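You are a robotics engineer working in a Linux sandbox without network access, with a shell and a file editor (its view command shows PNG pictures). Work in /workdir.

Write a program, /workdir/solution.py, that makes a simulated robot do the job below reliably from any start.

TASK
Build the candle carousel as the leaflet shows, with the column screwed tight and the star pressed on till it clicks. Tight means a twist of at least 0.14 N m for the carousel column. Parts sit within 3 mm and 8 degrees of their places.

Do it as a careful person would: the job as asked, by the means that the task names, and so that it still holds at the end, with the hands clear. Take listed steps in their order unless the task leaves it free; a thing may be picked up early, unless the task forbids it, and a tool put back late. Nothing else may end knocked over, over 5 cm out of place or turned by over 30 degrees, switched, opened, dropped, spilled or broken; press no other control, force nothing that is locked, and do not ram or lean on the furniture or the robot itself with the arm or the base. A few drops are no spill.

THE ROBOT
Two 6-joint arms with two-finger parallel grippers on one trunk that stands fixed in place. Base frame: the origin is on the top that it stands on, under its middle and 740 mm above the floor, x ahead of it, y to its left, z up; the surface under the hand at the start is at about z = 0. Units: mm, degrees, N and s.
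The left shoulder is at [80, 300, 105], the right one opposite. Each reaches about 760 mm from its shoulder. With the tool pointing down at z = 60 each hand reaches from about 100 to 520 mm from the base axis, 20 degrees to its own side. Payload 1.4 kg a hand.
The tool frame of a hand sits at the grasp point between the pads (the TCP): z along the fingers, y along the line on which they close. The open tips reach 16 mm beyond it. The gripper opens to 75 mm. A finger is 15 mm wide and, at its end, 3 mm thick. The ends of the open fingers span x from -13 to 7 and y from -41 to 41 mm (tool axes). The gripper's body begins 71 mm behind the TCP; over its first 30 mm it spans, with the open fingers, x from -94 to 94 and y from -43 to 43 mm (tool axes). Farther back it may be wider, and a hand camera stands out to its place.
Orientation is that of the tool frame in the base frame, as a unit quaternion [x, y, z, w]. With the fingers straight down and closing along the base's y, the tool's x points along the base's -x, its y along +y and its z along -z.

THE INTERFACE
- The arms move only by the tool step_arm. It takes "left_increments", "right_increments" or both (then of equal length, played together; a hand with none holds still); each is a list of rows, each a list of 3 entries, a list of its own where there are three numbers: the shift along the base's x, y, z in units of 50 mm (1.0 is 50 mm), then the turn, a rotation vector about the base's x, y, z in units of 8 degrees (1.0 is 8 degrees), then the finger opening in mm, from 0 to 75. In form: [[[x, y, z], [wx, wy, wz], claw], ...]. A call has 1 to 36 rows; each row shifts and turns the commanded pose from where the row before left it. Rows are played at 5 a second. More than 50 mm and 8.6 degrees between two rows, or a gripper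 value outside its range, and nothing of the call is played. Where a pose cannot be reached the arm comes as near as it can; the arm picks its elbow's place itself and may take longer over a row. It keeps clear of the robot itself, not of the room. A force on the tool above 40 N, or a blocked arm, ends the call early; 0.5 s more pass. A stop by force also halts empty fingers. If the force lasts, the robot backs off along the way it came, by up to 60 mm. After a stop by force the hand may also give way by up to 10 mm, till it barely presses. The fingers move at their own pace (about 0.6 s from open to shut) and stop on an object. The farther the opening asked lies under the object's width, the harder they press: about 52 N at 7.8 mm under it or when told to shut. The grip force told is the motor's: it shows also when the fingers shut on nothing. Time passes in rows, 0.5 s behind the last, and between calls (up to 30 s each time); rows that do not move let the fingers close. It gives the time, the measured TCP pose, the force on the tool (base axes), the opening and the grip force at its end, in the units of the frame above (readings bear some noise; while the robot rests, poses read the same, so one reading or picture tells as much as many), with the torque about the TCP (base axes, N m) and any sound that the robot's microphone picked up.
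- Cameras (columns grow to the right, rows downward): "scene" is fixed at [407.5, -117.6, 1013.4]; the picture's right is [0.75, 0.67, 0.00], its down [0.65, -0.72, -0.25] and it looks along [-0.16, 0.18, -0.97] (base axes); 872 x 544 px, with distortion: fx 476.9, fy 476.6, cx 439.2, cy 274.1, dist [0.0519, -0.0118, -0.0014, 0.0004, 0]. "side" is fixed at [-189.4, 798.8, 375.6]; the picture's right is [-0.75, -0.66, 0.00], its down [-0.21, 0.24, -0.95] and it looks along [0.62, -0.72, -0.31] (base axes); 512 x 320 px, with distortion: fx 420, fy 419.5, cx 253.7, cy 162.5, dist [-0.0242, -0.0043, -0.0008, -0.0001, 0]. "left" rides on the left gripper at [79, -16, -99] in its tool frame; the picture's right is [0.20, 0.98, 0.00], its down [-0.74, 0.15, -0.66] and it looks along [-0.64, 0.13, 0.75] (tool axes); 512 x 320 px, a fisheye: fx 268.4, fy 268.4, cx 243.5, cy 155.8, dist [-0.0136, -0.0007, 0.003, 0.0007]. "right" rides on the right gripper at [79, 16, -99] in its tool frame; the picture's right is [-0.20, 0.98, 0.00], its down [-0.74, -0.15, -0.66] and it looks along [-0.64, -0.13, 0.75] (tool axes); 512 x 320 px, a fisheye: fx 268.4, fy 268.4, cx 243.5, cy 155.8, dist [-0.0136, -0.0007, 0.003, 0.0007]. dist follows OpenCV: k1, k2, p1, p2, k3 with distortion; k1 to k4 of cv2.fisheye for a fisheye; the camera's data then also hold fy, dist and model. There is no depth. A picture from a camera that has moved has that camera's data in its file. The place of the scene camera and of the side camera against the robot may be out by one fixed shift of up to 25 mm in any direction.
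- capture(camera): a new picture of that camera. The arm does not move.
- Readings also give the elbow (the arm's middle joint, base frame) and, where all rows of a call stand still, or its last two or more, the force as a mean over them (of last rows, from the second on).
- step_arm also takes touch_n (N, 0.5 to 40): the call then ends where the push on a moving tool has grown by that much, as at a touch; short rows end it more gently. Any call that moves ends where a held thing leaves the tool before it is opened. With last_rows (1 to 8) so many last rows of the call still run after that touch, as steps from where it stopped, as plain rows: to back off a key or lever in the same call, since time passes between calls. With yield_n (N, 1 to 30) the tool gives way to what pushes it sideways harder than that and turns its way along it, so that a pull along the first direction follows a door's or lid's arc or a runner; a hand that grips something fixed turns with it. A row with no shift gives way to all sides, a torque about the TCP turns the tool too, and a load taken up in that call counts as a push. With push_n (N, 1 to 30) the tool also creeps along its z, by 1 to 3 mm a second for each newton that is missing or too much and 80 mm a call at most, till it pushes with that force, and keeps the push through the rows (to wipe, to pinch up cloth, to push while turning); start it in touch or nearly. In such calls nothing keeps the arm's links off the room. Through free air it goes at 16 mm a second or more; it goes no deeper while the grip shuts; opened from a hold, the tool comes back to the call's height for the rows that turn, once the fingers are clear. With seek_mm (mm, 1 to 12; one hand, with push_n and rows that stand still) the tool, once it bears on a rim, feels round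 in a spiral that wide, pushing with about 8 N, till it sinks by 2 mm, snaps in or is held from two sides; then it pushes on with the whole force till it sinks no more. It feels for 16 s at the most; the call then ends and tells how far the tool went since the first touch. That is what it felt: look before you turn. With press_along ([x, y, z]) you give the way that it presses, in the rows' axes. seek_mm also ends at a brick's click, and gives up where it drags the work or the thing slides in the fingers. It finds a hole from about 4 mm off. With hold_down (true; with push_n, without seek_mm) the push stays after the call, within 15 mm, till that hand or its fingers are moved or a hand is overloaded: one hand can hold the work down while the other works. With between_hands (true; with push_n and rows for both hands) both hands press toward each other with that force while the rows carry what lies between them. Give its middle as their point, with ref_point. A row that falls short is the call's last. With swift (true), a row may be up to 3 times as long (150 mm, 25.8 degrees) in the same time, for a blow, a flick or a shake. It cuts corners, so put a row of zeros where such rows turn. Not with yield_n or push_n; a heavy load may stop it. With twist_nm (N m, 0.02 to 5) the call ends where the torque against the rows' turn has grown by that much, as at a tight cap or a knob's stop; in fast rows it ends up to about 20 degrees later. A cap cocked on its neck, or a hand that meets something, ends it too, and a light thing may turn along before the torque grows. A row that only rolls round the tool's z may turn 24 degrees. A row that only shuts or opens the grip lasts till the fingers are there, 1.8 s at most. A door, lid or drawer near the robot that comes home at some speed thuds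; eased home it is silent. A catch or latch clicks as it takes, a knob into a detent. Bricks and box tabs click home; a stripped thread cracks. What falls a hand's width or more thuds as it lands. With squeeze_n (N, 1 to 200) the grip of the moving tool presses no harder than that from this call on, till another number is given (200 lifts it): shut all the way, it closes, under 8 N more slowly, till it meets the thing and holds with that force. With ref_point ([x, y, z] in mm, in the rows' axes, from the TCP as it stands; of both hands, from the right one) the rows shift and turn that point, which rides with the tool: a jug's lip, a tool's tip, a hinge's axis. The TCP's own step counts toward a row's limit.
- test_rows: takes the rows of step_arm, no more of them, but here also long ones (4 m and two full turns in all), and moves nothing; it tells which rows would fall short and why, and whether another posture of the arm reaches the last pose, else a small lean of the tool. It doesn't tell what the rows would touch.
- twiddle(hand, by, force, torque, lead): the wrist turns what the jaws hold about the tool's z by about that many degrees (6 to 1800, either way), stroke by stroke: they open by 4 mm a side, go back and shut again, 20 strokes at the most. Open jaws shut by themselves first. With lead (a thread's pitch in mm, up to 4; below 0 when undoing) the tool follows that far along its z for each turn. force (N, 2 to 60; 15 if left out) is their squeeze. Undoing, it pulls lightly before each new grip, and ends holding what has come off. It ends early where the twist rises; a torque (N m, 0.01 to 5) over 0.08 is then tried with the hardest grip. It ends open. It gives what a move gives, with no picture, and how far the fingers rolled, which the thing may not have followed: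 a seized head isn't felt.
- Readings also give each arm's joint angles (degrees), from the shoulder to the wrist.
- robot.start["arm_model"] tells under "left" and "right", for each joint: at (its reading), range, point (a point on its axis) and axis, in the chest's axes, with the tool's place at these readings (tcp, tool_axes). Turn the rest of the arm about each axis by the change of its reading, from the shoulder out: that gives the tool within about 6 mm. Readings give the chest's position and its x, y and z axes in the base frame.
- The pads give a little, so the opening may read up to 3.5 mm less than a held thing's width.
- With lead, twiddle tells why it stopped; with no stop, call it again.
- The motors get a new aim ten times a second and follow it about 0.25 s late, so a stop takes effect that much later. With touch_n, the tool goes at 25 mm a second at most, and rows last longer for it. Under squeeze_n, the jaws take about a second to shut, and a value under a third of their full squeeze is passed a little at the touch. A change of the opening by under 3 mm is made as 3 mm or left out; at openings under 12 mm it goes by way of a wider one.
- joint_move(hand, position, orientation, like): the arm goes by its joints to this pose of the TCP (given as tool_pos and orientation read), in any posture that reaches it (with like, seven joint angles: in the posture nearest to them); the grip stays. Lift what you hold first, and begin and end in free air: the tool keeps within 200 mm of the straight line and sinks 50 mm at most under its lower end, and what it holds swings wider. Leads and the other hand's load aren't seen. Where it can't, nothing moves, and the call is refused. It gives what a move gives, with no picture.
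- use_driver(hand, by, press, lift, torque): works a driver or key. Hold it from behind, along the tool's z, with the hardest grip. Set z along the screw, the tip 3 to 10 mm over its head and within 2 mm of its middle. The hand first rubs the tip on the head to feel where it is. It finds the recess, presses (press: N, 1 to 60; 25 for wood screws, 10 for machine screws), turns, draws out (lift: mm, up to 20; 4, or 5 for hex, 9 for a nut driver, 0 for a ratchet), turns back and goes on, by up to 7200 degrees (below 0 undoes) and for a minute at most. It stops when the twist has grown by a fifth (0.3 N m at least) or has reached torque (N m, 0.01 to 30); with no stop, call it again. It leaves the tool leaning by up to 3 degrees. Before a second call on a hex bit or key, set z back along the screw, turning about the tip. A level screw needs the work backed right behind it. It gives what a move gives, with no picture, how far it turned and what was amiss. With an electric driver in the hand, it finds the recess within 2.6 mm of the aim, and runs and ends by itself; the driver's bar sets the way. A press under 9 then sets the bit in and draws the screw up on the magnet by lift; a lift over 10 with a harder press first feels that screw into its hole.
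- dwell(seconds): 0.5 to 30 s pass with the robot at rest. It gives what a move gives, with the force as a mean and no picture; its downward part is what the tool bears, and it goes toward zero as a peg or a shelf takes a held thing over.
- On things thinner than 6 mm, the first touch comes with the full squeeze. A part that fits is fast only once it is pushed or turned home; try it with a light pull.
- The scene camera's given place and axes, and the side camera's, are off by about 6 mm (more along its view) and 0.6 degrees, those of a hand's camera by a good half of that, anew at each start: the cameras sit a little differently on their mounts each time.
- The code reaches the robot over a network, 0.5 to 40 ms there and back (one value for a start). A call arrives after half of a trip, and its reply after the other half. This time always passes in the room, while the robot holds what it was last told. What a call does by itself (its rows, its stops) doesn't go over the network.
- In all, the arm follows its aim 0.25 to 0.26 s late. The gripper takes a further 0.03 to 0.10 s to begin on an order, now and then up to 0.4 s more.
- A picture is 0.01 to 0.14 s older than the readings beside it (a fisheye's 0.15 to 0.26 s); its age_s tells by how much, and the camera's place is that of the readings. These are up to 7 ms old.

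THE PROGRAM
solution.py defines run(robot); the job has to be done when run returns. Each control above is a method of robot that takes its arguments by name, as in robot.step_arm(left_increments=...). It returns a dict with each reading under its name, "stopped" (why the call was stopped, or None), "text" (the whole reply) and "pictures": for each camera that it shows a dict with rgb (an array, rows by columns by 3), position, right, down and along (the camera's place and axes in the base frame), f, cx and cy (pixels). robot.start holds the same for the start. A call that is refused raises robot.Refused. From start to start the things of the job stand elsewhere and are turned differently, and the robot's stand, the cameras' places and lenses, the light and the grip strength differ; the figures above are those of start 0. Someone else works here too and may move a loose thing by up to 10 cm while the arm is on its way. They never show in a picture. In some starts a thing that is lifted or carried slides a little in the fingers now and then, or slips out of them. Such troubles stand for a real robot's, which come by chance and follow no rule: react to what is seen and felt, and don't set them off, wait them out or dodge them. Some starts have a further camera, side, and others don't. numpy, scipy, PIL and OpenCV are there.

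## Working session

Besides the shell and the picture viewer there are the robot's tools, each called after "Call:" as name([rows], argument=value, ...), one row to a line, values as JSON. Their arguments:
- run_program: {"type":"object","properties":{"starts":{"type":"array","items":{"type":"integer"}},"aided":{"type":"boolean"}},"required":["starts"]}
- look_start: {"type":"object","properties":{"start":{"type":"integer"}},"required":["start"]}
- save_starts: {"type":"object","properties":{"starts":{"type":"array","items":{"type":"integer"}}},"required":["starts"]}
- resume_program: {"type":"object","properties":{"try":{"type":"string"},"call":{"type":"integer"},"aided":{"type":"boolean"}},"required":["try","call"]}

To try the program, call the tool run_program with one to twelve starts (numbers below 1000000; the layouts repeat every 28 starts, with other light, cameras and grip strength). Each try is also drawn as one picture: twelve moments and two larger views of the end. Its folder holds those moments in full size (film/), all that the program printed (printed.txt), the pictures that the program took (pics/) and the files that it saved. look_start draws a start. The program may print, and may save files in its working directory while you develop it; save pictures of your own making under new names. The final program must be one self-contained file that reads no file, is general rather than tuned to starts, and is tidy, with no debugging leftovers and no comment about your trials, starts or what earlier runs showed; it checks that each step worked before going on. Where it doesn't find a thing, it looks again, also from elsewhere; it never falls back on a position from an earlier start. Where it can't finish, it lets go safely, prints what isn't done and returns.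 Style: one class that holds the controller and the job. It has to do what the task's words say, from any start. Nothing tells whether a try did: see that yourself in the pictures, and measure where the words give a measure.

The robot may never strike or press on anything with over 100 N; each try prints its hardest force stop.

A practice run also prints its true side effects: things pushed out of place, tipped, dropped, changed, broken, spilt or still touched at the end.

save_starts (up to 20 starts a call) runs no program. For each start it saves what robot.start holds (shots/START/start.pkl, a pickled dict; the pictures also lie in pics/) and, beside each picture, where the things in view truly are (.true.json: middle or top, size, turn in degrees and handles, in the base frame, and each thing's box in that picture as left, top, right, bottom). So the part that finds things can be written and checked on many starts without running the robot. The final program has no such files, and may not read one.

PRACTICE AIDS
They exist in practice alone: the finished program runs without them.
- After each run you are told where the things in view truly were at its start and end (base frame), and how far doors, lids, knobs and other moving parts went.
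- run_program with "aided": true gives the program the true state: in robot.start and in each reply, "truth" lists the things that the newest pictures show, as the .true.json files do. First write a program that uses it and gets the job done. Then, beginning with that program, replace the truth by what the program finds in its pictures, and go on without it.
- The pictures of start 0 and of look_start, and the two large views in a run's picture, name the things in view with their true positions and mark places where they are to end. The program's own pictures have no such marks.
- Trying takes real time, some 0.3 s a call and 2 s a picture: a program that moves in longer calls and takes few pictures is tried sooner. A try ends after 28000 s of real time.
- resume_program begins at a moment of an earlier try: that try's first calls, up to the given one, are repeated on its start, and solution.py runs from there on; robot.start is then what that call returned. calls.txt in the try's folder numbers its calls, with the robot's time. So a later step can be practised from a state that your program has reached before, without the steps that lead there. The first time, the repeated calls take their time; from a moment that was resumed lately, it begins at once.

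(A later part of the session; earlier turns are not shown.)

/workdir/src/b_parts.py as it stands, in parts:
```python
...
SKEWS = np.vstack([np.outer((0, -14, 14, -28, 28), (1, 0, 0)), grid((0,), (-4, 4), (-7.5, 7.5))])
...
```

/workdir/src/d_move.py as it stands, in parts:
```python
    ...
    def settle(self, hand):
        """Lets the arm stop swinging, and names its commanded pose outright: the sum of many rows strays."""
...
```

Call:
run_program(starts=[143,171,137,150,152,153,154,155,156,157,158,163], aided=true)

```text
start 143: the program ran to its end; ended at 1699 s after 900 calls; force stops 0; side effects: none; picture: runs/043_start143/film.png
truly, at the start (base frame, mm): carousel dish middle [282.0, -65.0, 21.0], turned -118.0 degrees; short red candle middle [220.0, 216.0, 51.0], turned -90.0 degrees; short red candle middle [220.0, 172.0, 51.0], turned -90.0 degrees; short red candle middle [220.0, 128.0, 51.0], turned -90.0 degrees; short red candle middle [220.0, 84.0, 51.0], turned -90.0 degrees; bell yoke middle [128.0, -243.0, 18.0], turned 94.0 degrees; chime bell middle [145.0, -479.0, 20.0], turned 69.0 degrees; chime bell middle [180.0, -336.0, 20.0], turned -88.0 degrees; carousel collar middle [406.0, 199.0, 19.0], turned -80.0 degrees; vane wheel middle [398.0, -380.0, 20.0], turned -42.0 degrees; carousel column middle [380.0, -245.0, 97.0], turned -90.0 degrees; top star middle [387.0, 252.0, 15.0], turned -39.0 degrees; carousel leaflet middle [545.0, 117.0, 133.0], turned -90.0 degrees; candle rack middle [220.0, 150.0, 18.0], turned -90.0 degrees; blue prep board middle [290.0, -100.0, 4.0], turned -90.0 degrees
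truly, at the end (base frame, mm): carousel dish middle [283.0, -66.0, 21.0], turned -119.0 degrees; short red candle middle [265.0, -6.0, 54.0], turned -167.0 degrees; short red candle middle [223.0, -83.0, 54.0], turned -135.0 degrees; short red candle middle [342.0, -48.0, 54.0], turned -102.0 degrees; short red candle middle [300.0, -126.0, 54.0], turned -88.0 degrees; bell yoke middle [283.0, -66.0, 137.0], turned 151.0 degrees; chime bell middle [327.0, -91.0, 141.0], turned 159.0 degrees; chime bell middle [240.0, -42.0, 141.0], turned -59.0 degrees; carousel collar middle [283.0, -66.0, 153.0], turned -96.0 degrees; vane wheel middle [283.0, -66.0, 176.0], turned 16.0 degrees; carousel column middle [283.0, -66.0, 111.0], turned -85.0 degrees; top star middle [283.0, -66.0, 215.0], turned -29.0 degrees; candle rack middle [220.0, 149.0, 18.0], turned -89.0 degrees; blue prep board middle [290.0, -100.0, 4.0], turned -90.0 degrees; carousel leaflet middle [545.0, 117.0, 133.0], turned -90.0 degrees
yoke: something is in the way of the left hand
yoke: the yoke needs another grip
yoke: out of the left hand's reach
star: the left hand was held up: stopped in row 9 (left hand): the held thing left the tool; the commanded pose is now the measured one
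The carousel is built.

start 171: the program ran to its end; ended at 1721 s after 937 calls; force stops 0; side effects: none; picture: runs/043_start171/film.png
truly, at the start (base frame, mm): carousel dish middle [282.0, -65.0, 21.0], turned -118.0 degrees; short red candle middle [220.0, 216.0, 51.0], turned -90.0 degrees; short red candle middle [220.0, 172.0, 51.0], turned -90.0 degrees; short red candle middle [220.0, 128.0, 51.0], turned -90.0 degrees; short red candle middle [220.0, 84.0, 51.0], turned -90.0 degrees; bell yoke middle [128.0, -243.0, 18.0], turned 94.0 degrees; chime bell middle [145.0, -479.0, 20.0], turned 69.0 degrees; chime bell middle [180.0, -336.0, 20.0], turned -88.0 degrees; carousel collar middle [406.0, 199.0, 19.0], turned -80.0 degrees; vane wheel middle [398.0, -380.0, 20.0], turned -42.0 degrees; carousel column middle [380.0, -245.0, 97.0], turned -90.0 degrees; top star middle [387.0, 252.0, 15.0], turned -39.0 degrees; carousel leaflet middle [545.0, 117.0, 133.0], turned -90.0 degrees; candle rack middle [220.0, 150.0, 18.0], turned -90.0 degrees; blue prep board middle [290.0, -100.0, 4.0], turned -90.0 degrees
truly, at the end (base frame, mm): carousel dish middle [288.0, -60.0, 21.0], turned -127.0 degrees; short red candle middle [279.0, 1.0, 54.0], turned -161.0 degrees; short red candle middle [226.0, -69.0, 54.0], turned -158.0 degrees; short red candle middle [349.0, -52.0, 54.0], turned -83.0 degrees; short red candle middle [297.0, -122.0, 54.0], turned -107.0 degrees; bell yoke middle [288.0, -60.0, 137.0], turned 144.0 degrees; chime bell middle [248.0, -31.0, 141.0], turned -153.0 degrees; chime bell middle [328.0, -89.0, 141.0], turned -113.0 degrees; carousel collar middle [288.0, -60.0, 153.0], turned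 -103.0 degrees; vane wheel middle [288.0, -60.0, 176.0], turned 8.0 degrees; carousel column middle [288.0, -60.0, 111.0], turned -94.0 degrees; top star middle [288.0, -60.0, 215.0], turned -37.0 degrees; candle rack middle [220.0, 147.0, 18.0], turned -90.0 degrees; blue prep board middle [290.0, -100.0, 4.0], turned -90.0 degrees; carousel leaflet middle [545.0, 117.0, 133.0], turned -90.0 degrees
yoke: something is in the way of the left hand
yoke: the left hand was held up: stopped in row 7 (left hand): the held thing left the tool; the commanded pose is now the measured one
The carousel is built.

start 137: the program ran to its end; ended at 1628 s after 843 calls; force stops 0; side effects: none; picture: runs/043_start137/film.png
truly, at the start (base frame, mm): carousel dish middle [290.0, 150.0, 21.0], turned -90.0 degrees; short red candle middle [220.0, 466.0, 51.0], turned -90.0 degrees; short red candle middle [220.0, 422.0, 51.0], turned -90.0 degrees; short red candle middle [220.0, 378.0, 51.0], turned -90.0 degrees; short red candle middle [220.0, 334.0, 51.0], turned -90.0 degrees; bell yoke middle [153.0, -6.0, 23.0], turned -169.0 degrees; chime bell middle [147.0, -226.0, 20.0], turned 93.0 degrees; chime bell middle [263.0, -224.0, 20.0], turned 89.0 degrees; carousel collar middle [381.0, 483.0, 19.0], turned -73.0 degrees; vane wheel middle [434.0, -167.0, 20.0], turned -128.0 degrees; carousel column middle [380.0, 5.0, 97.0], turned -90.0 degrees; top star middle [305.0, 532.0, 15.0], turned -83.0 degrees; candle rack middle [220.0, 400.0, 18.0], turned -90.0 degrees; carousel leaflet middle [543.0, 354.0, 133.0], turned -90.0 degrees; blue prep board middle [290.0, 150.0, 4.0], turned -90.0 degrees
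truly, at the end (base frame, mm): carousel dish middle [291.0, 151.0, 21.0], turned -90.0 degrees; short red candle middle [247.0, 195.0, 54.0], turned -179.0 degrees; short red candle middle [247.0, 108.0, 54.0], turned 105.0 degrees; short red candle middle [334.0, 195.0, 54.0], turned -163.0 degrees; short red candle middle [335.0, 107.0, 54.0], turned -106.0 degrees; bell yoke middle [291.0, 152.0, 137.0], turned -88.0 degrees; chime bell middle [290.0, 201.0, 141.0], turned 168.0 degrees; chime bell middle [292.0, 102.0, 141.0], turned -47.0 degrees; carousel collar middle [291.0, 151.0, 153.0], turned -134.0 degrees; vane wheel middle [291.0, 152.0, 176.0], turned -91.0 degrees; carousel column middle [291.0, 151.0, 111.0], turned -72.0 degrees; top star middle [291.0, 151.0, 215.0], turned -89.0 degrees; candle rack middle [220.0, 399.0, 18.0], turned -90.0 degrees; blue prep board middle [290.0, 150.0, 4.0], turned -90.0 degrees; carousel leaflet middle [543.0, 354.0, 133.0], turned -90.0 degrees
bell: the left hand was held up: stopped in row 23 (left hand): the held thing left the tool; the commanded pose is now the measured one
bell: no grip brings the bell to its place
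bell: no grip brings the bell to its place
star: the left hand was held up: stopped in row 31 (left hand): the held thing left the tool; the commanded pose is now the measured one
The carousel is built.

start 150: the program ran to its end; ended at 1387 s after 772 calls; force stops 0; side effects: none; picture: runs/043_start150/film.png
truly, at the start (base frame, mm): carousel dish middle [323.0, -18.0, 21.0], turned -90.0 degrees; short red candle middle [254.0, 298.0, 51.0], turned -90.0 degrees; short red candle middle [253.0, 254.0, 51.0], turned -90.0 degrees; short red candle middle [253.0, 210.0, 51.0], turned -90.0 degrees; short red candle middle [253.0, 166.0, 51.0], turned -90.0 degrees; bell yoke middle [212.0, -168.0, 23.0], turned -158.0 degrees; chime bell middle [214.0, -416.0, 20.0], turned -151.0 degrees; chime bell middle [202.0, -342.0, 20.0], turned -168.0 degrees; carousel collar middle [367.0, 216.0, 19.0], turned -35.0 degrees; vane wheel middle [451.0, -292.0, 20.0], turned -127.0 degrees; carousel column middle [413.0, -163.0, 97.0], turned -90.0 degrees; top star middle [441.0, 172.0, 15.0], turned 104.0 degrees; candle rack middle [253.0, 232.0, 18.0], turned -90.0 degrees; carousel leaflet middle [596.0, 122.0, 133.0], turned -87.0 degrees; blue prep board middle [323.0, -18.0, 4.0], turned -90.0 degrees
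truly, at the end (base frame, mm): carousel dish middle [323.0, -18.0, 21.0], turned -90.0 degrees; short red candle middle [280.0, 26.0, 54.0], turned -167.0 degrees; short red candle middle [367.0, 26.0, 54.0], turned -86.0 degrees; short red candle middle [279.0, -62.0, 54.0], turned -122.0 degrees; short red candle middle [367.0, -62.0, 54.0], turned -102.0 degrees; bell yoke middle [323.0, -18.0, 137.0], turned -91.0 degrees; chime bell middle [323.0, 32.0, 141.0], turned -91.0 degrees; chime bell middle [322.0, -68.0, 141.0], turned 175.0 degrees; carousel collar middle [323.0, -18.0, 153.0], turned -48.0 degrees; vane wheel middle [323.0, -18.0, 176.0], turned -91.0 degrees; carousel column middle [323.0, -18.0, 111.0], turned -82.0 degrees; top star middle [323.0, -18.0, 215.0], turned 91.0 degrees; candle rack middle [255.0, 233.0, 18.0], turned -91.0 degrees
The carousel is built.

start 152: the program ran to its end; ended at 1302 s after 738 calls; force stops 0; side effects: none; picture: runs/043_start152/film.png
truly, at the start (base frame, mm): carousel dish middle [327.0, 92.0, 21.0], turned -89.0 degrees; short red candle middle [249.0, 406.0, 51.0], turned -89.0 degrees; short red candle middle [250.0, 362.0, 51.0], turned -89.0 degrees; short red candle middle [251.0, 318.0, 51.0], turned -89.0 degrees; short red candle middle [252.0, 274.0, 51.0], turned -89.0 degrees; bell yoke middle [184.0, -26.0, 23.0], turned 98.0 degrees; chime bell middle [180.0, -221.0, 19.0], turned 84.0 degrees; chime bell middle [212.0, -298.0, 20.0], turned 41.0 degrees; carousel collar middle [334.0, 414.0, 19.0], turned 95.0 degrees; vane wheel middle [427.0, -175.0, 20.0], turned 166.0 degrees; carousel column middle [421.0, -51.0, 97.0], turned -89.0 degrees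; top star middle [441.0, 225.0, 15.0], turned -12.0 degrees; candle rack middle [251.0, 340.0, 18.0], turned -89.0 degrees; carousel leaflet middle [598.0, 342.0, 133.0], turned -92.0 degrees; blue prep board middle [327.0, 92.0, 4.0], turned -89.0 degrees
truly, at the end (base frame, mm): carousel dish middle [328.0, 92.0, 21.0], turned -88.0 degrees; short red candle middle [282.0, 135.0, 54.0], turned -180.0 degrees; short red candle middle [285.0, 47.0, 54.0], turned 107.0 degrees; short red candle middle [370.0, 137.0, 54.0], turned -47.0 degrees; short red candle middle [373.0, 50.0, 54.0], turned -119.0 degrees; bell yoke middle [328.0, 92.0, 137.0], turned 91.0 degrees; chime bell middle [329.0, 42.0, 141.0], turned -141.0 degrees; chime bell middle [327.0, 142.0, 141.0], turned 116.0 degrees; carousel collar middle [328.0, 92.0, 153.0], turned 81.0 degrees; vane wheel middle [328.0, 92.0, 176.0], turned -178.0 degrees; carousel column middle [328.0, 92.0, 111.0], turned -74.0 degrees; top star middle [328.0, 92.0, 215.0], turned 92.0 degrees; candle rack middle [250.0, 340.0, 18.0], turned -88.0 degrees; blue prep board middle [327.0, 92.0, 4.0], turned -89.0 degrees; carousel leaflet middle [598.0, 342.0, 133.0], turned -92.0 degrees
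The carousel is built.

start 153: the program ran to its end; ended at 1262 s after 723 calls; force stops 0; side effects: none; picture: runs/043_start153/film.png
truly, at the start (base frame, mm): carousel dish middle [340.0, 100.0, 21.0], turned -90.0 degrees; short red candle middle [270.0, 416.0, 51.0], turned -90.0 degrees; short red candle middle [270.0, 372.0, 51.0], turned -90.0 degrees; short red candle middle [270.0, 328.0, 51.0], turned -90.0 degrees; short red candle middle [270.0, 284.0, 51.0], turned -90.0 degrees; bell yoke middle [181.0, -117.0, 20.0], turned -75.0 degrees; chime bell middle [461.0, -113.0, 20.0], turned 57.0 degrees; chime bell middle [347.0, -151.0, 20.0], turned -104.0 degrees; carousel collar middle [324.0, 395.0, 19.0], turned 113.0 degrees; vane wheel middle [479.0, -238.0, 20.0], turned -116.0 degrees; carousel column middle [430.0, -45.0, 97.0], turned -90.0 degrees; top star middle [429.0, 428.0, 15.0], turned -166.0 degrees; candle rack middle [270.0, 350.0, 18.0], turned -90.0 degrees; carousel leaflet middle [606.0, 348.0, 133.0], turned -91.0 degrees; blue prep board middle [340.0, 100.0, 4.0], turned -90.0 degrees
truly, at the end (base frame, mm): carousel dish middle [340.0, 100.0, 21.0], turned -90.0 degrees; short red candle middle [297.0, 145.0, 54.0], turned 177.0 degrees; short red candle middle [296.0, 57.0, 54.0], turned 105.0 degrees; short red candle middle [384.0, 144.0, 54.0], turned -43.0 degrees; short red candle middle [384.0, 56.0, 54.0], turned -124.0 degrees; bell yoke middle [340.0, 100.0, 137.0], turned 0.0 degrees; chime bell middle [391.0, 100.0, 141.0], turned 103.0 degrees; chime bell middle [291.0, 100.0, 141.0], turned -72.0 degrees; carousel collar middle [340.0, 100.0, 153.0], turned 83.0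 degrees; vane wheel middle [340.0, 101.0, 176.0], turned -90.0 degrees; carousel column middle [340.0, 100.0, 111.0], turned -61.0 degrees; top star middle [340.0, 100.0, 215.0], turned 0.0 degrees; candle rack middle [269.0, 350.0, 18.0], turned -89.0 degrees; blue prep board middle [340.0, 100.0, 4.0], turned -90.0 degrees; carousel leaflet middle [606.0, 348.0, 133.0], turned -91.0 degrees
The carousel is built.

start 154: the program ran to its end; ended at 1270 s after 735 calls; force stops 0; side effects: none; picture: runs/043_start154/film.png
truly, at the start (base frame, mm): carousel dish middle [338.0, 39.0, 21.0], turned 99.0 degrees; short red candle middle [263.0, 336.0, 51.0], turned -91.0 degrees; short red candle middle [262.0, 292.0, 51.0], turned -91.0 degrees; short red candle middle [261.0, 248.0, 51.0], turned -91.0 degrees; short red candle middle [259.0, 204.0, 51.0], turned -91.0 degrees; bell yoke middle [182.0, -203.0, 23.0], turned 28.0 degrees; chime bell middle [180.0, -32.0, 20.0], turned 47.0 degrees; chime bell middle [232.0, -277.0, 20.0], turned -25.0 degrees; carousel collar middle [443.0, 373.0, 19.0], turned -79.0 degrees; vane wheel middle [412.0, -241.0, 20.0], turned -148.0 degrees; carousel column middle [411.0, -129.0, 97.0], turned -91.0 degrees; top star middle [386.0, 273.0, 15.0], turned 151.0 degrees; candle rack middle [261.0, 270.0, 18.0], turned -91.0 degrees; carousel leaflet middle [588.0, 200.0, 133.0], turned -90.0 degrees; blue prep board middle [325.0, 18.0, 4.0], turned -91.0 degrees
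truly, at the end (base frame, mm): carousel dish middle [339.0, 39.0, 21.0], turned 99.0 degrees; short red candle middle [289.0, 76.0, 54.0], turned -157.0 degrees; short red candle middle [375.0, 89.0, 54.0], turned -50.0 degrees; short red candle middle [302.0, -11.0, 54.0], turned -110.0 degrees; short red candle middle [389.0, 3.0, 54.0], turned -95.0 degrees; bell yoke middle [339.0, 38.0, 137.0], turned 98.0 degrees; chime bell middle [345.0, -11.0, 141.0], turned 71.0 degrees; chime bell middle [332.0, 87.0, 141.0], turned 14.0 degrees; carousel collar middle [338.0, 38.0, 153.0], turned -131.0 degrees; vane wheel middle [339.0, 39.0, 176.0], turned -127.0 degrees; carousel column middle [339.0, 39.0, 111.0], turned -97.0 degrees; top star middle [339.0, 39.0, 215.0], turned 100.0 degrees; candle rack middle [260.0, 269.0, 18.0], turned -92.0 degrees; carousel leaflet middle [588.0, 200.0, 133.0], turned -90.0 degrees; blue prep board middle [325.0, 18.0, 4.0], turned -91.0 degrees
star: the star has turned in the left hand
The carousel is built.

start 155: the program ran to its end; ended at 1707 s after 721 calls; force stops 0; side effects: none; picture: runs/043_start155/film.png
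truly, at the start (base frame, mm): carousel dish middle [336.0, 108.0, 21.0], turned -90.0 degrees; short red candle middle [266.0, 423.0, 51.0], turned -90.0 degrees; short red candle middle [266.0, 379.0, 51.0], turned -90.0 degrees; short red candle middle [266.0, 335.0, 51.0], turned -90.0 degrees; short red candle middle [266.0, 291.0, 51.0], turned -90.0 degrees; bell yoke middle [291.0, -79.0, 23.0], turned 76.0 degrees; chime bell middle [193.0, -110.0, 20.0], turned 57.0 degrees; chime bell middle [235.0, -289.0, 20.0], turned 124.0 degrees; carousel collar middle [352.0, 287.0, 19.0], turned 80.0 degrees; vane wheel middle [483.0, -166.0, 20.0], turned -102.0 degrees; carousel column middle [427.0, -37.0, 97.0], turned -90.0 degrees; top star middle [355.0, 344.0, 15.0], turned -28.0 degrees; candle rack middle [266.0, 357.0, 18.0], turned -90.0 degrees; carousel leaflet middle [600.0, 235.0, 133.0], turned -90.0 degrees; blue prep board middle [336.0, 108.0, 4.0], turned -90.0 degrees
truly, at the end (base frame, mm): carousel dish middle [336.0, 108.0, 21.0], turned -90.0 degrees; short red candle middle [266.0, 423.0, 51.0], turned -90.0 degrees; short red candle middle [266.0, 379.0, 51.0], turned -90.0 degrees; short red candle middle [266.0, 335.0, 51.0], turned -90.0 degrees; short red candle middle [266.0, 291.0, 51.0], turned -90.0 degrees; bell yoke middle [291.0, -79.0, 23.0], turned 76.0 degrees; chime bell middle [193.0, -110.0, 20.0], turned 57.0 degrees; chime bell middle [235.0, -289.0, 20.0], turned 124.0 degrees; carousel collar middle [352.0, 287.0, 19.0], turned 80.0 degrees; vane wheel middle [483.0, -166.0, 20.0], turned -102.0 degrees; carousel column middle [434.0, 238.0, 97.0], turned -42.0 degrees; top star middle [355.0, 344.0, 15.0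], turned -28.0 degrees; candle rack middle [266.0, 357.0, 18.0], turned -90.0 degrees; blue prep board middle [336.0, 108.0, 4.0], turned -90.0 degrees
column: the dish is not where it was
column: the right hand was held up: out of reach
column: the column can't be found
column: the column is not where it was
column: the column can't be found
column: the column can't be found
column: the column can't be found
column: the column can't be found
column: the dish is not where it was
Stopped: the column can't be mounted
Not done: the candle is not mounted, the candle 2 is not mounted, the candle 3 is not mounted, the candle 4 is not mounted, the wheel is not mounted, the yoke is not mounted, the star is not mounted, the collar is not mounted, the bell is not mounted, the bell 2 is not mounted, the column is not mounted

start 156: the program ran to its end; ended at 1275 s after 736 calls; force stops 0; side effects: none; picture: runs/043_start156/film.png
truly, at the start (base frame, mm): carousel dish middle [340.0, 100.0, 21.0], turned -90.0 degrees; short red candle middle [270.0, 416.0, 51.0], turned -90.0 degrees; short red candle middle [270.0, 372.0, 51.0], turned -90.0 degrees; short red candle middle [270.0, 328.0, 51.0], turned -90.0 degrees; short red candle middle [270.0, 284.0, 51.0], turned -90.0 degrees; bell yoke middle [309.0, -116.0, 23.0], turned -89.0 degrees; chime bell middle [202.0, -200.0, 20.0], turned 5.0 degrees; chime bell middle [329.0, -264.0, 20.0], turned 75.0 degrees; carousel collar middle [442.0, 457.0, 19.0], turned -68.0 degrees; vane wheel middle [447.0, -191.0, 20.0], turned 114.0 degrees; carousel column middle [430.0, -45.0, 97.0], turned -90.0 degrees; top star middle [372.0, 311.0, 15.0], turned 40.0 degrees; candle rack middle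 [270.0, 350.0, 18.0], turned -90.0 degrees; carousel leaflet middle [599.0, 311.0, 133.0], turned -90.0 degrees; blue prep board middle [340.0, 100.0, 4.0], turned -90.0 degrees
truly, at the end (base frame, mm): carousel dish middle [341.0, 101.0, 21.0], turned -90.0 degrees; short red candle middle [297.0, 145.0, 54.0], turned -178.0 degrees; short red candle middle [297.0, 57.0, 54.0], turned -149.0 degrees; short red candle middle [384.0, 145.0, 54.0], turned -47.0 degrees; short red candle middle [385.0, 58.0, 54.0], turned -120.0 degrees; bell yoke middle [341.0, 101.0, 137.0], turned 0.0 degrees; chime bell middle [392.0, 101.0, 141.0], turned 79.0 degrees; chime bell middle [292.0, 101.0, 141.0], turned 89.0 degrees; carousel collar middle [341.0, 101.0, 153.0], turned -127.0 degrees; vane wheel middle [341.0, 100.0, 176.0], turned 135.0 degrees; carousel column middle [341.0, 101.0, 111.0], turned -61.0 degrees; top star middle [341.0, 101.0, 215.0], turned 0.0 degrees; candle rack middle [270.0, 349.0, 18.0], turned -90.0 degrees; blue prep board middle [340.0, 100.0, 4.0], turned -90.0 degrees; carousel leaflet middle [599.0, 311.0, 133.0], turned -90.0 degrees
yoke: the left hand was held up: stopped in row 8 (left hand): the held thing left the tool; the commanded pose is now the measured one
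wheel: the wheel has slipped from the left hand
The carousel is built.

start 157: the program ran to its end; ended at 1250 s after 727 calls; force stops 0; side effects: none; picture: runs/043_start157/film.png
truly, at the start (base frame, mm): carousel dish middle [340.0, 0.0, 21.0], turned -90.0 degrees; short red candle middle [270.0, 316.0, 51.0], turned -90.0 degrees; short red candle middle [270.0, 272.0, 51.0], turned -90.0 degrees; short red candle middle [270.0, 228.0, 51.0], turned -90.0 degrees; short red candle middle [270.0, 184.0, 51.0], turned -90.0 degrees; bell yoke middle [304.0, -211.0, 23.0], turned -107.0 degrees; chime bell middle [214.0, -360.0, 20.0], turned -13.0 degrees; chime bell middle [314.0, -372.0, 20.0], turned 116.0 degrees; carousel collar middle [451.0, 135.0, 19.0], turned -134.0 degrees; vane wheel middle [421.0, -235.0, 20.0], turned 178.0 degrees; carousel column middle [430.0, -145.0, 97.0], turned -90.0 degrees; top star middle [372.0, 386.0, 15.0], turned -102.0 degrees; candle rack middle [270.0, 250.0, 18.0], turned -90.0 degrees; carousel leaflet middle [591.0, 217.0, 133.0], turned -90.0 degrees; blue prep board middle [340.0, 0.0, 4.0], turned -90.0 degrees
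truly, at the end (base frame, mm): carousel dish middle [341.0, 0.0, 21.0], turned -90.0 degrees; short red candle middle [297.0, 44.0, 54.0], turned -108.0 degrees; short red candle middle [385.0, 43.0, 54.0], turned -46.0 degrees; short red candle middle [296.0, -44.0, 54.0], turned -120.0 degrees; short red candle middle [384.0, -44.0, 54.0], turned -89.0 degrees; bell yoke middle [341.0, 0.0, 137.0], turned -90.0 degrees; chime bell middle [341.0, -50.0, 141.0], turned 122.0 degrees; chime bell middle [341.0, 50.0, 141.0], turned -124.0 degrees; carousel collar middle [341.0, -1.0, 153.0], turned -165.0 degrees; vane wheel middle [341.0, 0.0, 176.0], turned -135.0 degrees; carousel column middle [341.0, 0.0, 111.0], turned -92.0 degrees; top star middle [341.0, 0.0, 215.0], turned 89.0 degrees; candle rack middle [270.0, 249.0, 18.0], turned -90.0 degrees; carousel leaflet middle [591.0, 217.0, 133.0], turned -90.0 degrees
yoke: the yoke is not where it was
The carousel is built.

start 158: the program ran to its end; ended at 1251 s after 734 calls; force stops 0; side effects: none; picture: runs/043_start158/film.png
truly, at the start (base frame, mm): carousel dish middle [365.0, 36.0, 21.0], turned 163.0 degrees; short red candle middle [270.0, 316.0, 51.0], turned -90.0 degrees; short red candle middle [270.0, 272.0, 51.0], turned -90.0 degrees; short red candle middle [270.0, 228.0, 51.0], turned -90.0 degrees; short red candle middle [270.0, 184.0, 51.0], turned -90.0 degrees; bell yoke middle [219.0, -228.0, 23.0], turned 113.0 degrees; chime bell middle [203.0, -411.0, 17.0], turned 167.0 degrees; chime bell middle [291.0, -346.0, 20.0], turned -178.0 degrees; carousel collar middle [467.0, 166.0, 19.0], turned -82.0 degrees; vane wheel middle [439.0, -287.0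, 20.0], turned -176.0 degrees; carousel column middle [430.0, -145.0, 97.0], turned -90.0 degrees; top star middle [451.0, 299.0, 15.0], turned -54.0 degrees; candle rack middle [270.0, 250.0, 18.0], turned -90.0 degrees; carousel leaflet middle [597.0, 181.0, 133.0], turned -92.0 degrees; blue prep board middle [340.0, 0.0, 4.0], turned -90.0 degrees
truly, at the end (base frame, mm): carousel dish middle [366.0, 36.0, 21.0], turned 162.0 degrees; short red candle middle [338.0, 91.0, 54.0], turned -169.0 degrees; short red candle middle [311.0, 8.0, 54.0], turned -108.0 degrees; short red candle middle [421.0, 64.0, 54.0], turned -93.0 degrees; short red candle middle [395.0, -19.0, 54.0], turned -104.0 degrees; bell yoke middle [366.0, 36.0, 137.0], turned 162.0 degrees; chime bell middle [413.0, 20.0, 141.0], turned -19.0 degrees; chime bell middle [319.0, 51.0, 141.0], turned -90.0 degrees; carousel collar middle [367.0, 35.0, 153.0], turned -102.0 degrees; vane wheel middle [366.0, 36.0, 176.0], turned -152.0 degrees; carousel column middle [366.0, 36.0, 111.0], turned -80.0 degrees; top star middle [366.0, 36.0, 215.0], turned 162.0 degrees; candle rack middle [270.0, 248.0, 18.0], turned -89.0 degrees
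The carousel is built.

start 163: the program ran to its end; ended at 1262 s after 745 calls; force stops 0; side effects: none; picture: runs/043_start163/film.png
truly, at the start (base frame, mm): carousel dish middle [333.0, 0.0, 21.0], turned -90.0 degrees; short red candle middle [265.0, 316.0, 51.0], turned -90.0 degrees; short red candle middle [265.0, 272.0, 51.0], turned -90.0 degrees; short red candle middle [265.0, 228.0, 51.0], turned -90.0 degrees; short red candle middle [264.0, 184.0, 51.0], turned -90.0 degrees; bell yoke middle [221.0, -172.0, 23.0], turned 150.0 degrees; chime bell middle [298.0, -310.0, 20.0], turned 21.0 degrees; chime bell middle [234.0, -383.0, 20.0], turned -110.0 degrees; carousel collar middle [427.0, 356.0, 19.0], turned -135.0 degrees; vane wheel middle [469.0, -307.0, 20.0], turned 155.0 degrees; carousel column middle [423.0, -145.0, 97.0], turned -90.0 degrees; top star middle [414.0, 134.0, 15.0], turned 116.0 degrees; candle rack middle [265.0, 250.0, 18.0], turned -90.0 degrees; carousel leaflet middle [598.0, 174.0, 133.0], turned -92.0 degrees; blue prep board middle [333.0, 0.0, 4.0], turned -90.0 degrees
truly, at the end (base frame, mm): carousel dish middle [334.0, 0.0, 21.0], turned -91.0 degrees; short red candle middle [291.0, 45.0, 54.0], turned -168.0 degrees; short red candle middle [378.0, 43.0, 54.0], turned -47.0 degrees; short red candle middle [289.0, -43.0, 54.0], turned -123.0 degrees; short red candle middle [376.0, -45.0, 54.0], turned -90.0 degrees; bell yoke middle [333.0, 0.0, 137.0], turned 88.0 degrees; chime bell middle [334.0, 50.0, 141.0], turned 51.0 degrees; chime bell middle [332.0, -50.0, 141.0], turned -108.0 degrees; carousel collar middle [334.0, 0.0, 153.0], turned 165.0 degrees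; vane wheel middle [333.0, 0.0, 176.0], turned -136.0 degrees; carousel column middle [334.0, 0.0, 111.0], turned -92.0 degrees; top star middle [334.0, 0.0, 215.0], turned 89.0 degrees; candle rack middle [265.0, 249.0, 18.0], turned -90.0 degrees; carousel leaflet middle [598.0, 174.0, 133.0], turned -92.0 degrees
The carousel is built.
```

```bash
cd /workdir
sed -n 1,110p runs/043_start155/log.txt | cut -c1-230
```

```text
   0     1  > survey
   8     1   eye left [0.85 0.8 ] [ 1.93  0.5  -1.57]
  16     1   eye right [0.88 0.93] [-0.67 -0.06  0.18]
  16     1   > overview
  27     7   hunt mat scene True [0.86 0.86 0.86 0.87 0.86] [322.  88.   7.] yaw 90 tilt 0 TRUE ([336.0, 108.0, 4.0], -90.0, 0)
  27    12   hunt dish scene True [0.8  0.8  0.79 0.6  0.64] [323.  89.  21.] yaw -1 tilt 0 TRUE ([336.0, 108.0, 21.0], -90.0, 0)
  27    16   hunt leaflet scene True [0.93 0.92 0.93 0.93 0.93] [565. 214. 132.] yaw -90 tilt 0
  27    21   hunt rack scene True [0.77 0.77 0.77 0.77 0.77] [251. 341.  18.] yaw 90 tilt 0 TRUE ([266.0, 357.0, 18.0], -90.0, 0)
  27    23   hunt wheel scene True [0.88 0.87 0.87 0.88 0.53] [ 463. -185.   20.] yaw 33 tilt 1 TRUE ([483.0, -166.0, 20.0], -102.0, 0)
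  27    27   hunt yoke scene True [0.71 0.71 0.72 0.43 0.42] [272. -95.  23.] yaw 75 tilt 0 TRUE ([291.0, -79.0, 23.0], 76.0, 0)
  27    29   hunt star scene True [0.8  0.49 0.49 0.39 0.41] [341. 327.  15.] yaw -30 tilt 100 TRUE ([355.0, 344.0, 15.0], -28.0, 100)
  27    30   hunt collar scene True [0.9  0.58 0.49 0.65 0.66] [337. 270.  19.] yaw 0 tilt 0 TRUE ([352.0, 287.0, 19.0], 80.0, 0)
  27    34   hunt bell scene True [0.83 0.81 0.83 0.63 0.66] [ 174. -126.   20.] yaw -0 tilt 4 TRUE ([193.0, -110.0, 20.0], 57.0, 0)
  27    37   hunt bell 2 scene True [0.82 0.81 0.81 0.55 0.54] [ 214. -309.   12.] yaw 0 tilt 3 TRUE ([235.0, -289.0, 20.0], 124.0, 0)
  27    39   hunt column scene True [0.63 0.64 0.63 0.64 0.62] [410. -55.  97.] yaw -0 tilt 0 TRUE ([427.0, -37.0, 97.0], -90.0, 0)
  35    41   look dish:0.55/464 sur 3
  35    41   > find column
  38    41    look mat:0.87/234 sur 2
  38    43    hunt column right False [0.72 0.42 0.16 0.37 0.16] [419. -45.  97.] yaw -0 tilt 0 TRUE ([427.0, -37.0, 97.0], -90.0, 0)
  39    43    look mat:0.87/234 sur 0
  39    45    hunt column right True [0.72 0.71 0.38 0.37 0.15] [418. -46.  97.] yaw 1 tilt 0 TRUE ([427.0, -37.0, 97.0], -90.0, 0)
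  39    45   > calibrate_arm left hand
  44    45    look dish:0.07/800 mat:0.23/296 rack:0.00/15 candle:0.16/49 candle 2:0.06/20 star:0.09/84 collar:0.02/50 sur 2 AMISS dish
  44    46    recover dish False [0.24 0.25 0.22 0.09] 876 moved [0. 0. 0.] [0. 0. 0.]
  44    46    > find dish
  46    47     look dish:0.06/939 mat:0.13/310 yoke:0.08/184 star:0.14/63 collar:0.04/58 bell:0.05/70 column:0.21/121 sur 2 AMISS dish
  46    47     recover dish False [0.21 0.21 0.18 0.06] 979 moved [0. 0. 0.] [0. 0. 0.]
  46    51     hunt dish left False [0.25 0.21 0.26 0.24 0.25] [330. 100.  21.] yaw -1 tilt 0 TRUE ([336.0, 108.0, 21.0], -90.0, 0)
  51    52     look dish:0.27/942 sur 3 AMISS dish
  51    52     recover dish True [0.64 0.64 0.64 0.64] 941 moved [-1.6  0.6  0.2] [-0.   0.1  0.3]
  54    53    look dish:0.17/722 mat:0.14/267 rack:0.11/57 candle:0.05/208 collar:0.02/146 sur 1 AMISS dish
  54    54    recover dish False [0.18 0.22 0.18 0.19] 822 moved [0. 0. 0.] [0. 0. 0.]
  54    54    > find dish
  59    55     look dish:0.06/934 mat:0.11/319 yoke:0.10/184 star:0.15/62 collar:0.06/58 bell:0.08/70 column:0.23/111 sur 1 AMISS dish
  59    56     recover dish False [0.21 0.2  0.23 0.06] 1018 moved [0. 0. 0.] [0. 0. 0.]
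  59    59     hunt dish left False [0.2  0.25 0.26 0.26 0.2 ] [328. 101.  21.] yaw -0 tilt 0 TRUE ([336.0, 108.0, 21.0], -90.0, 0)
  64    60     look dish:0.65/929 sur 1
  67    61    look dish:0.18/839 mat:0.26/349 sur 6 AMISS dish
  67    61    recover dish False [0.24 0.21 0.24 0.21] 890 moved [0. 0. 0.] [0. 0. 0.]
  67    61    > find dish
  72    62     look dish:0.09/941 mat:0.15/302 yoke:0.01/184 star:0.05/69 collar:0.09/58 bell:0.08/70 column:0.20/111 sur 1 AMISS dish
  72    63     recover dish False [0.17 0.19 0.16 0.09] 909 moved [0. 0. 0.] [0. 0. 0.]
  72    66     hunt dish left False [0.19 0.15 0.17 0.19 0.18] [331. 100.  21.] yaw -1 tilt 0 TRUE ([336.0, 108.0, 21.0], -90.0, 0)
  77    67     look dish:0.66/952 sur 0
  77    67   > calibrate_arm right hand
  79    67    look dish:0.61/812 sur 2
  82    68    look dish:0.65/976 sur 1
  85    68    look dish:0.55/804 collar:0.34/22 sur 7
  88    69    look dish:0.60/895 sur 2
  88    69  CHECKPOINT column_0 call 88
  88    69  > mount column
  88    69   > find column
  91    69    look mat:0.84/318 sur 3
  91    72    hunt column right True [0.7  0.7  0.7  0.06 0.31] [419. -45.  97.] yaw 0 tilt 0 TRUE ([427.0, -37.0, 97.0], -90.0, 0)
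  91    74   plan column right tilt 50 stop None
  91    74   > pick right hand column
  95    74    recover column True [0.51 0.5  0.5  0.5 ] 307 moved [ 1.5  0.2 -0. ] [0. 0. 2.]
  95    75    look column:0.51/308 sur 1
  97    75    look column:0.52/348 sur 1
 100    75    trim [ 0.9  1.4 -2.9 -0.   0.2  0.1] -> [ 0.4 -0.   0.7 -0.   0.1 -0.2] 2
 101    75    look column:0.56/344 sur 1
 102    75    grip column gap 25.5 pad in part [-0.2 -0.1 78.8]
 102    75   > lift right hand
 104    75    look column:0.55/315 sur 1
 104    75   > come_over right hand
 107    76    look column:0.59/313 sur 2
 111    77    look dish:0.12/1706 column:0.50/414 candle:0.12/169 wheel:0.01/112 yoke:0.06/123 bell:0.14/56 bell 2:0.29/39 sur 5 AMISS dish dish
 111    77    recover dish False [0.1  0.12 0.11 0.12] 834 moved [0. 0. 0.] [0. 0. 0.]
 111    77    !! RuntimeError('the dish is not where it was') 
 111    77  > back_off
 111    77  > mount column
 111    77   > find dish
 116    78    look dish:0.06/937 mat:0.04/315 yoke:0.00/14 collar:0.01/27 sur 1 AMISS dish
 116    79    recover dish False [0.19 0.19 0.18 0.07] 884 moved [0. 0. 0.] [0. 0. 0.]
 116    82    hunt dish left False [0.16 0.15 0.16 0.14 0.14] [330. 101.  22.] yaw -1 tilt 0 TRUE ([336.0, 108.0, 21.0], -90.0, 0)
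 119    83    look dish:0.06/964 mat:0.12/278 rack:0.09/85 candle:0.09/54 yoke:0.01/194 star:0.07/86 collar:0.03/51 bell:0.09/25 sur 3 AMISS dish
 119    83    recover dish False [0.12 0.12 0.13 0.08] 973 moved [0. 0. 0.] [0. 0. 0.]
 119    86    hunt dish left False [0.17 0.16 0.17 0.15 0.15] [330. 101.  22.] yaw -1 tilt 0 TRUE ([336.0, 108.0, 21.0], -90.0, 0)
 119    86    > overview
 130    89    hunt dish scene True [0.79 0.79 0.79 0.64 0.6 ] [330. 101.  21.] yaw -1 tilt 0 TRUE ([336.0, 108.0, 21.0], -90.0, 0)
 133    90    look dish:0.06/948 mat:0.11/309 yoke:0.01/184 star:0.06/67 collar:0.08/58 bell:0.09/70 sur 2 AMISS dish
 133    90    recover dish False [0.18 0.18 0.17 0.07] 881 moved [0. 0. 0.] [0. 0. 0.]
 133    94    hunt dish left False [0.16 0.16 0.17 0.13 0.16] [330. 101.  21.] yaw -1 tilt 0 TRUE ([336.0, 108.0, 21.0], -90.0, 0)
 136    94    look dish:0.06/954 mat:0.12/277 rack:0.10/77 candle:0.06/48 yoke:0.02/194 star:0.07/86 collar:0.07/52 bell:0.07/23 sur 2 AMISS dish
 136    95    recover dish False [0.15 0.14 0.13 0.07] 954 moved [0. 0. 0.] [0. 0. 0.]
 136    98    hunt dish left False [0.16 0.16 0.15 0.13 0.14] [330. 101.  21.] yaw -1 tilt 0 TRUE ([336.0, 108.0, 21.0], -90.0, 0)
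 139   100    look dish:0.07/960 mat:0.09/294 yoke:0.01/184 star:0.03/73 collar:0.09/58 bell:0.06/70 sur 2 AMISS dish
 139   100    recover dish False [0.15 0.17 0.17 0.08] 887 moved [0. 0. 0.] [0. 0. 0.]
 139   104    hunt dish left False [0.17 0.16 0.14 0.16 0.14] [330. 101.  21.] yaw -1 tilt 0 TRUE ([336.0, 108.0, 21.0], -90.0, 0)
 140   104    look dish:0.07/959 mat:0.09/293 yoke:0.01/184 star:0.04/73 collar:0.10/58 bell:0.08/70 sur 2 AMISS dish
 140   105    recover dish False [0.16 0.17 0.15 0.08] 889 moved [0. 0. 0.] [0. 0. 0.]
 140   108    hunt dish left False [0.16 0.16 0.14 0.17 0.14] [330. 101.  21.] yaw -1 tilt 0 TRUE ([336.0, 108.0, 21.0], -90.0, 0)
 143   109    look dish:0.07/911 mat:0.09/308 collar:0.02/51 sur 3 AMISS dish
 143   109    recover dish False [0.18 0.17 0.19 0.07] 898 moved [0. 0. 0.] [0. 0. 0.]
 143   113    hunt dish left False [0.17 0.13 0.16 0.18 0.15] [330. 101.  21.] yaw -1 tilt 0 TRUE ([336.0, 108.0, 21.0], -90.0, 0)
 146   113    look dish:0.05/755 mat:0.06/305 rack:0.09/250 candle:0.11/70 candle 2:0.14/40 candle 3:0.37/15 star:0.21/77 collar:0.07/52 sur 1 AMISS dish
 146   114    recover dish False [0.29 0.28 0.26 0.05] 607 moved [0. 0. 0.] [0. 0. 0.]
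 146   117    hunt dish left False [0.21 0.15 0.18 0.22 0.19] [330. 101.  21.] yaw -1 tilt 0 TRUE ([336.0, 108.0, 21.0], -90.0, 0)
 149   117    look dish:0.03/464 mat:0.10/384 yoke:0.05/206 bell:0.06/74 sur 2 AMISS dish
 149   118    recover dish True [0.47 0.4  0.37 0.03] 343 moved [-0.4  8.3  0. ] [ 0.2  0.1 -0.2]
 149   118   > come_over right hand
 150   118      reply ['right hand out of reach, approached as far as the arm can: row 20 (row 20: the arm would meet the other arm; short by 23.0 mm and 0.0 degrees)', 'the left forearm leant on something, up to 6 N']
 150   119    !! RuntimeError('the right hand was held up: out of reach') 
 150   119  > back_off
 152   119   > put_down right hand
 155   120    look column:0.63/311 sur 6
 157   120    > release right hand
 160   120    look column:0.52/294 collar:0.23/10 sur 3
 160   120  > mount column
 160   120   > find column
```

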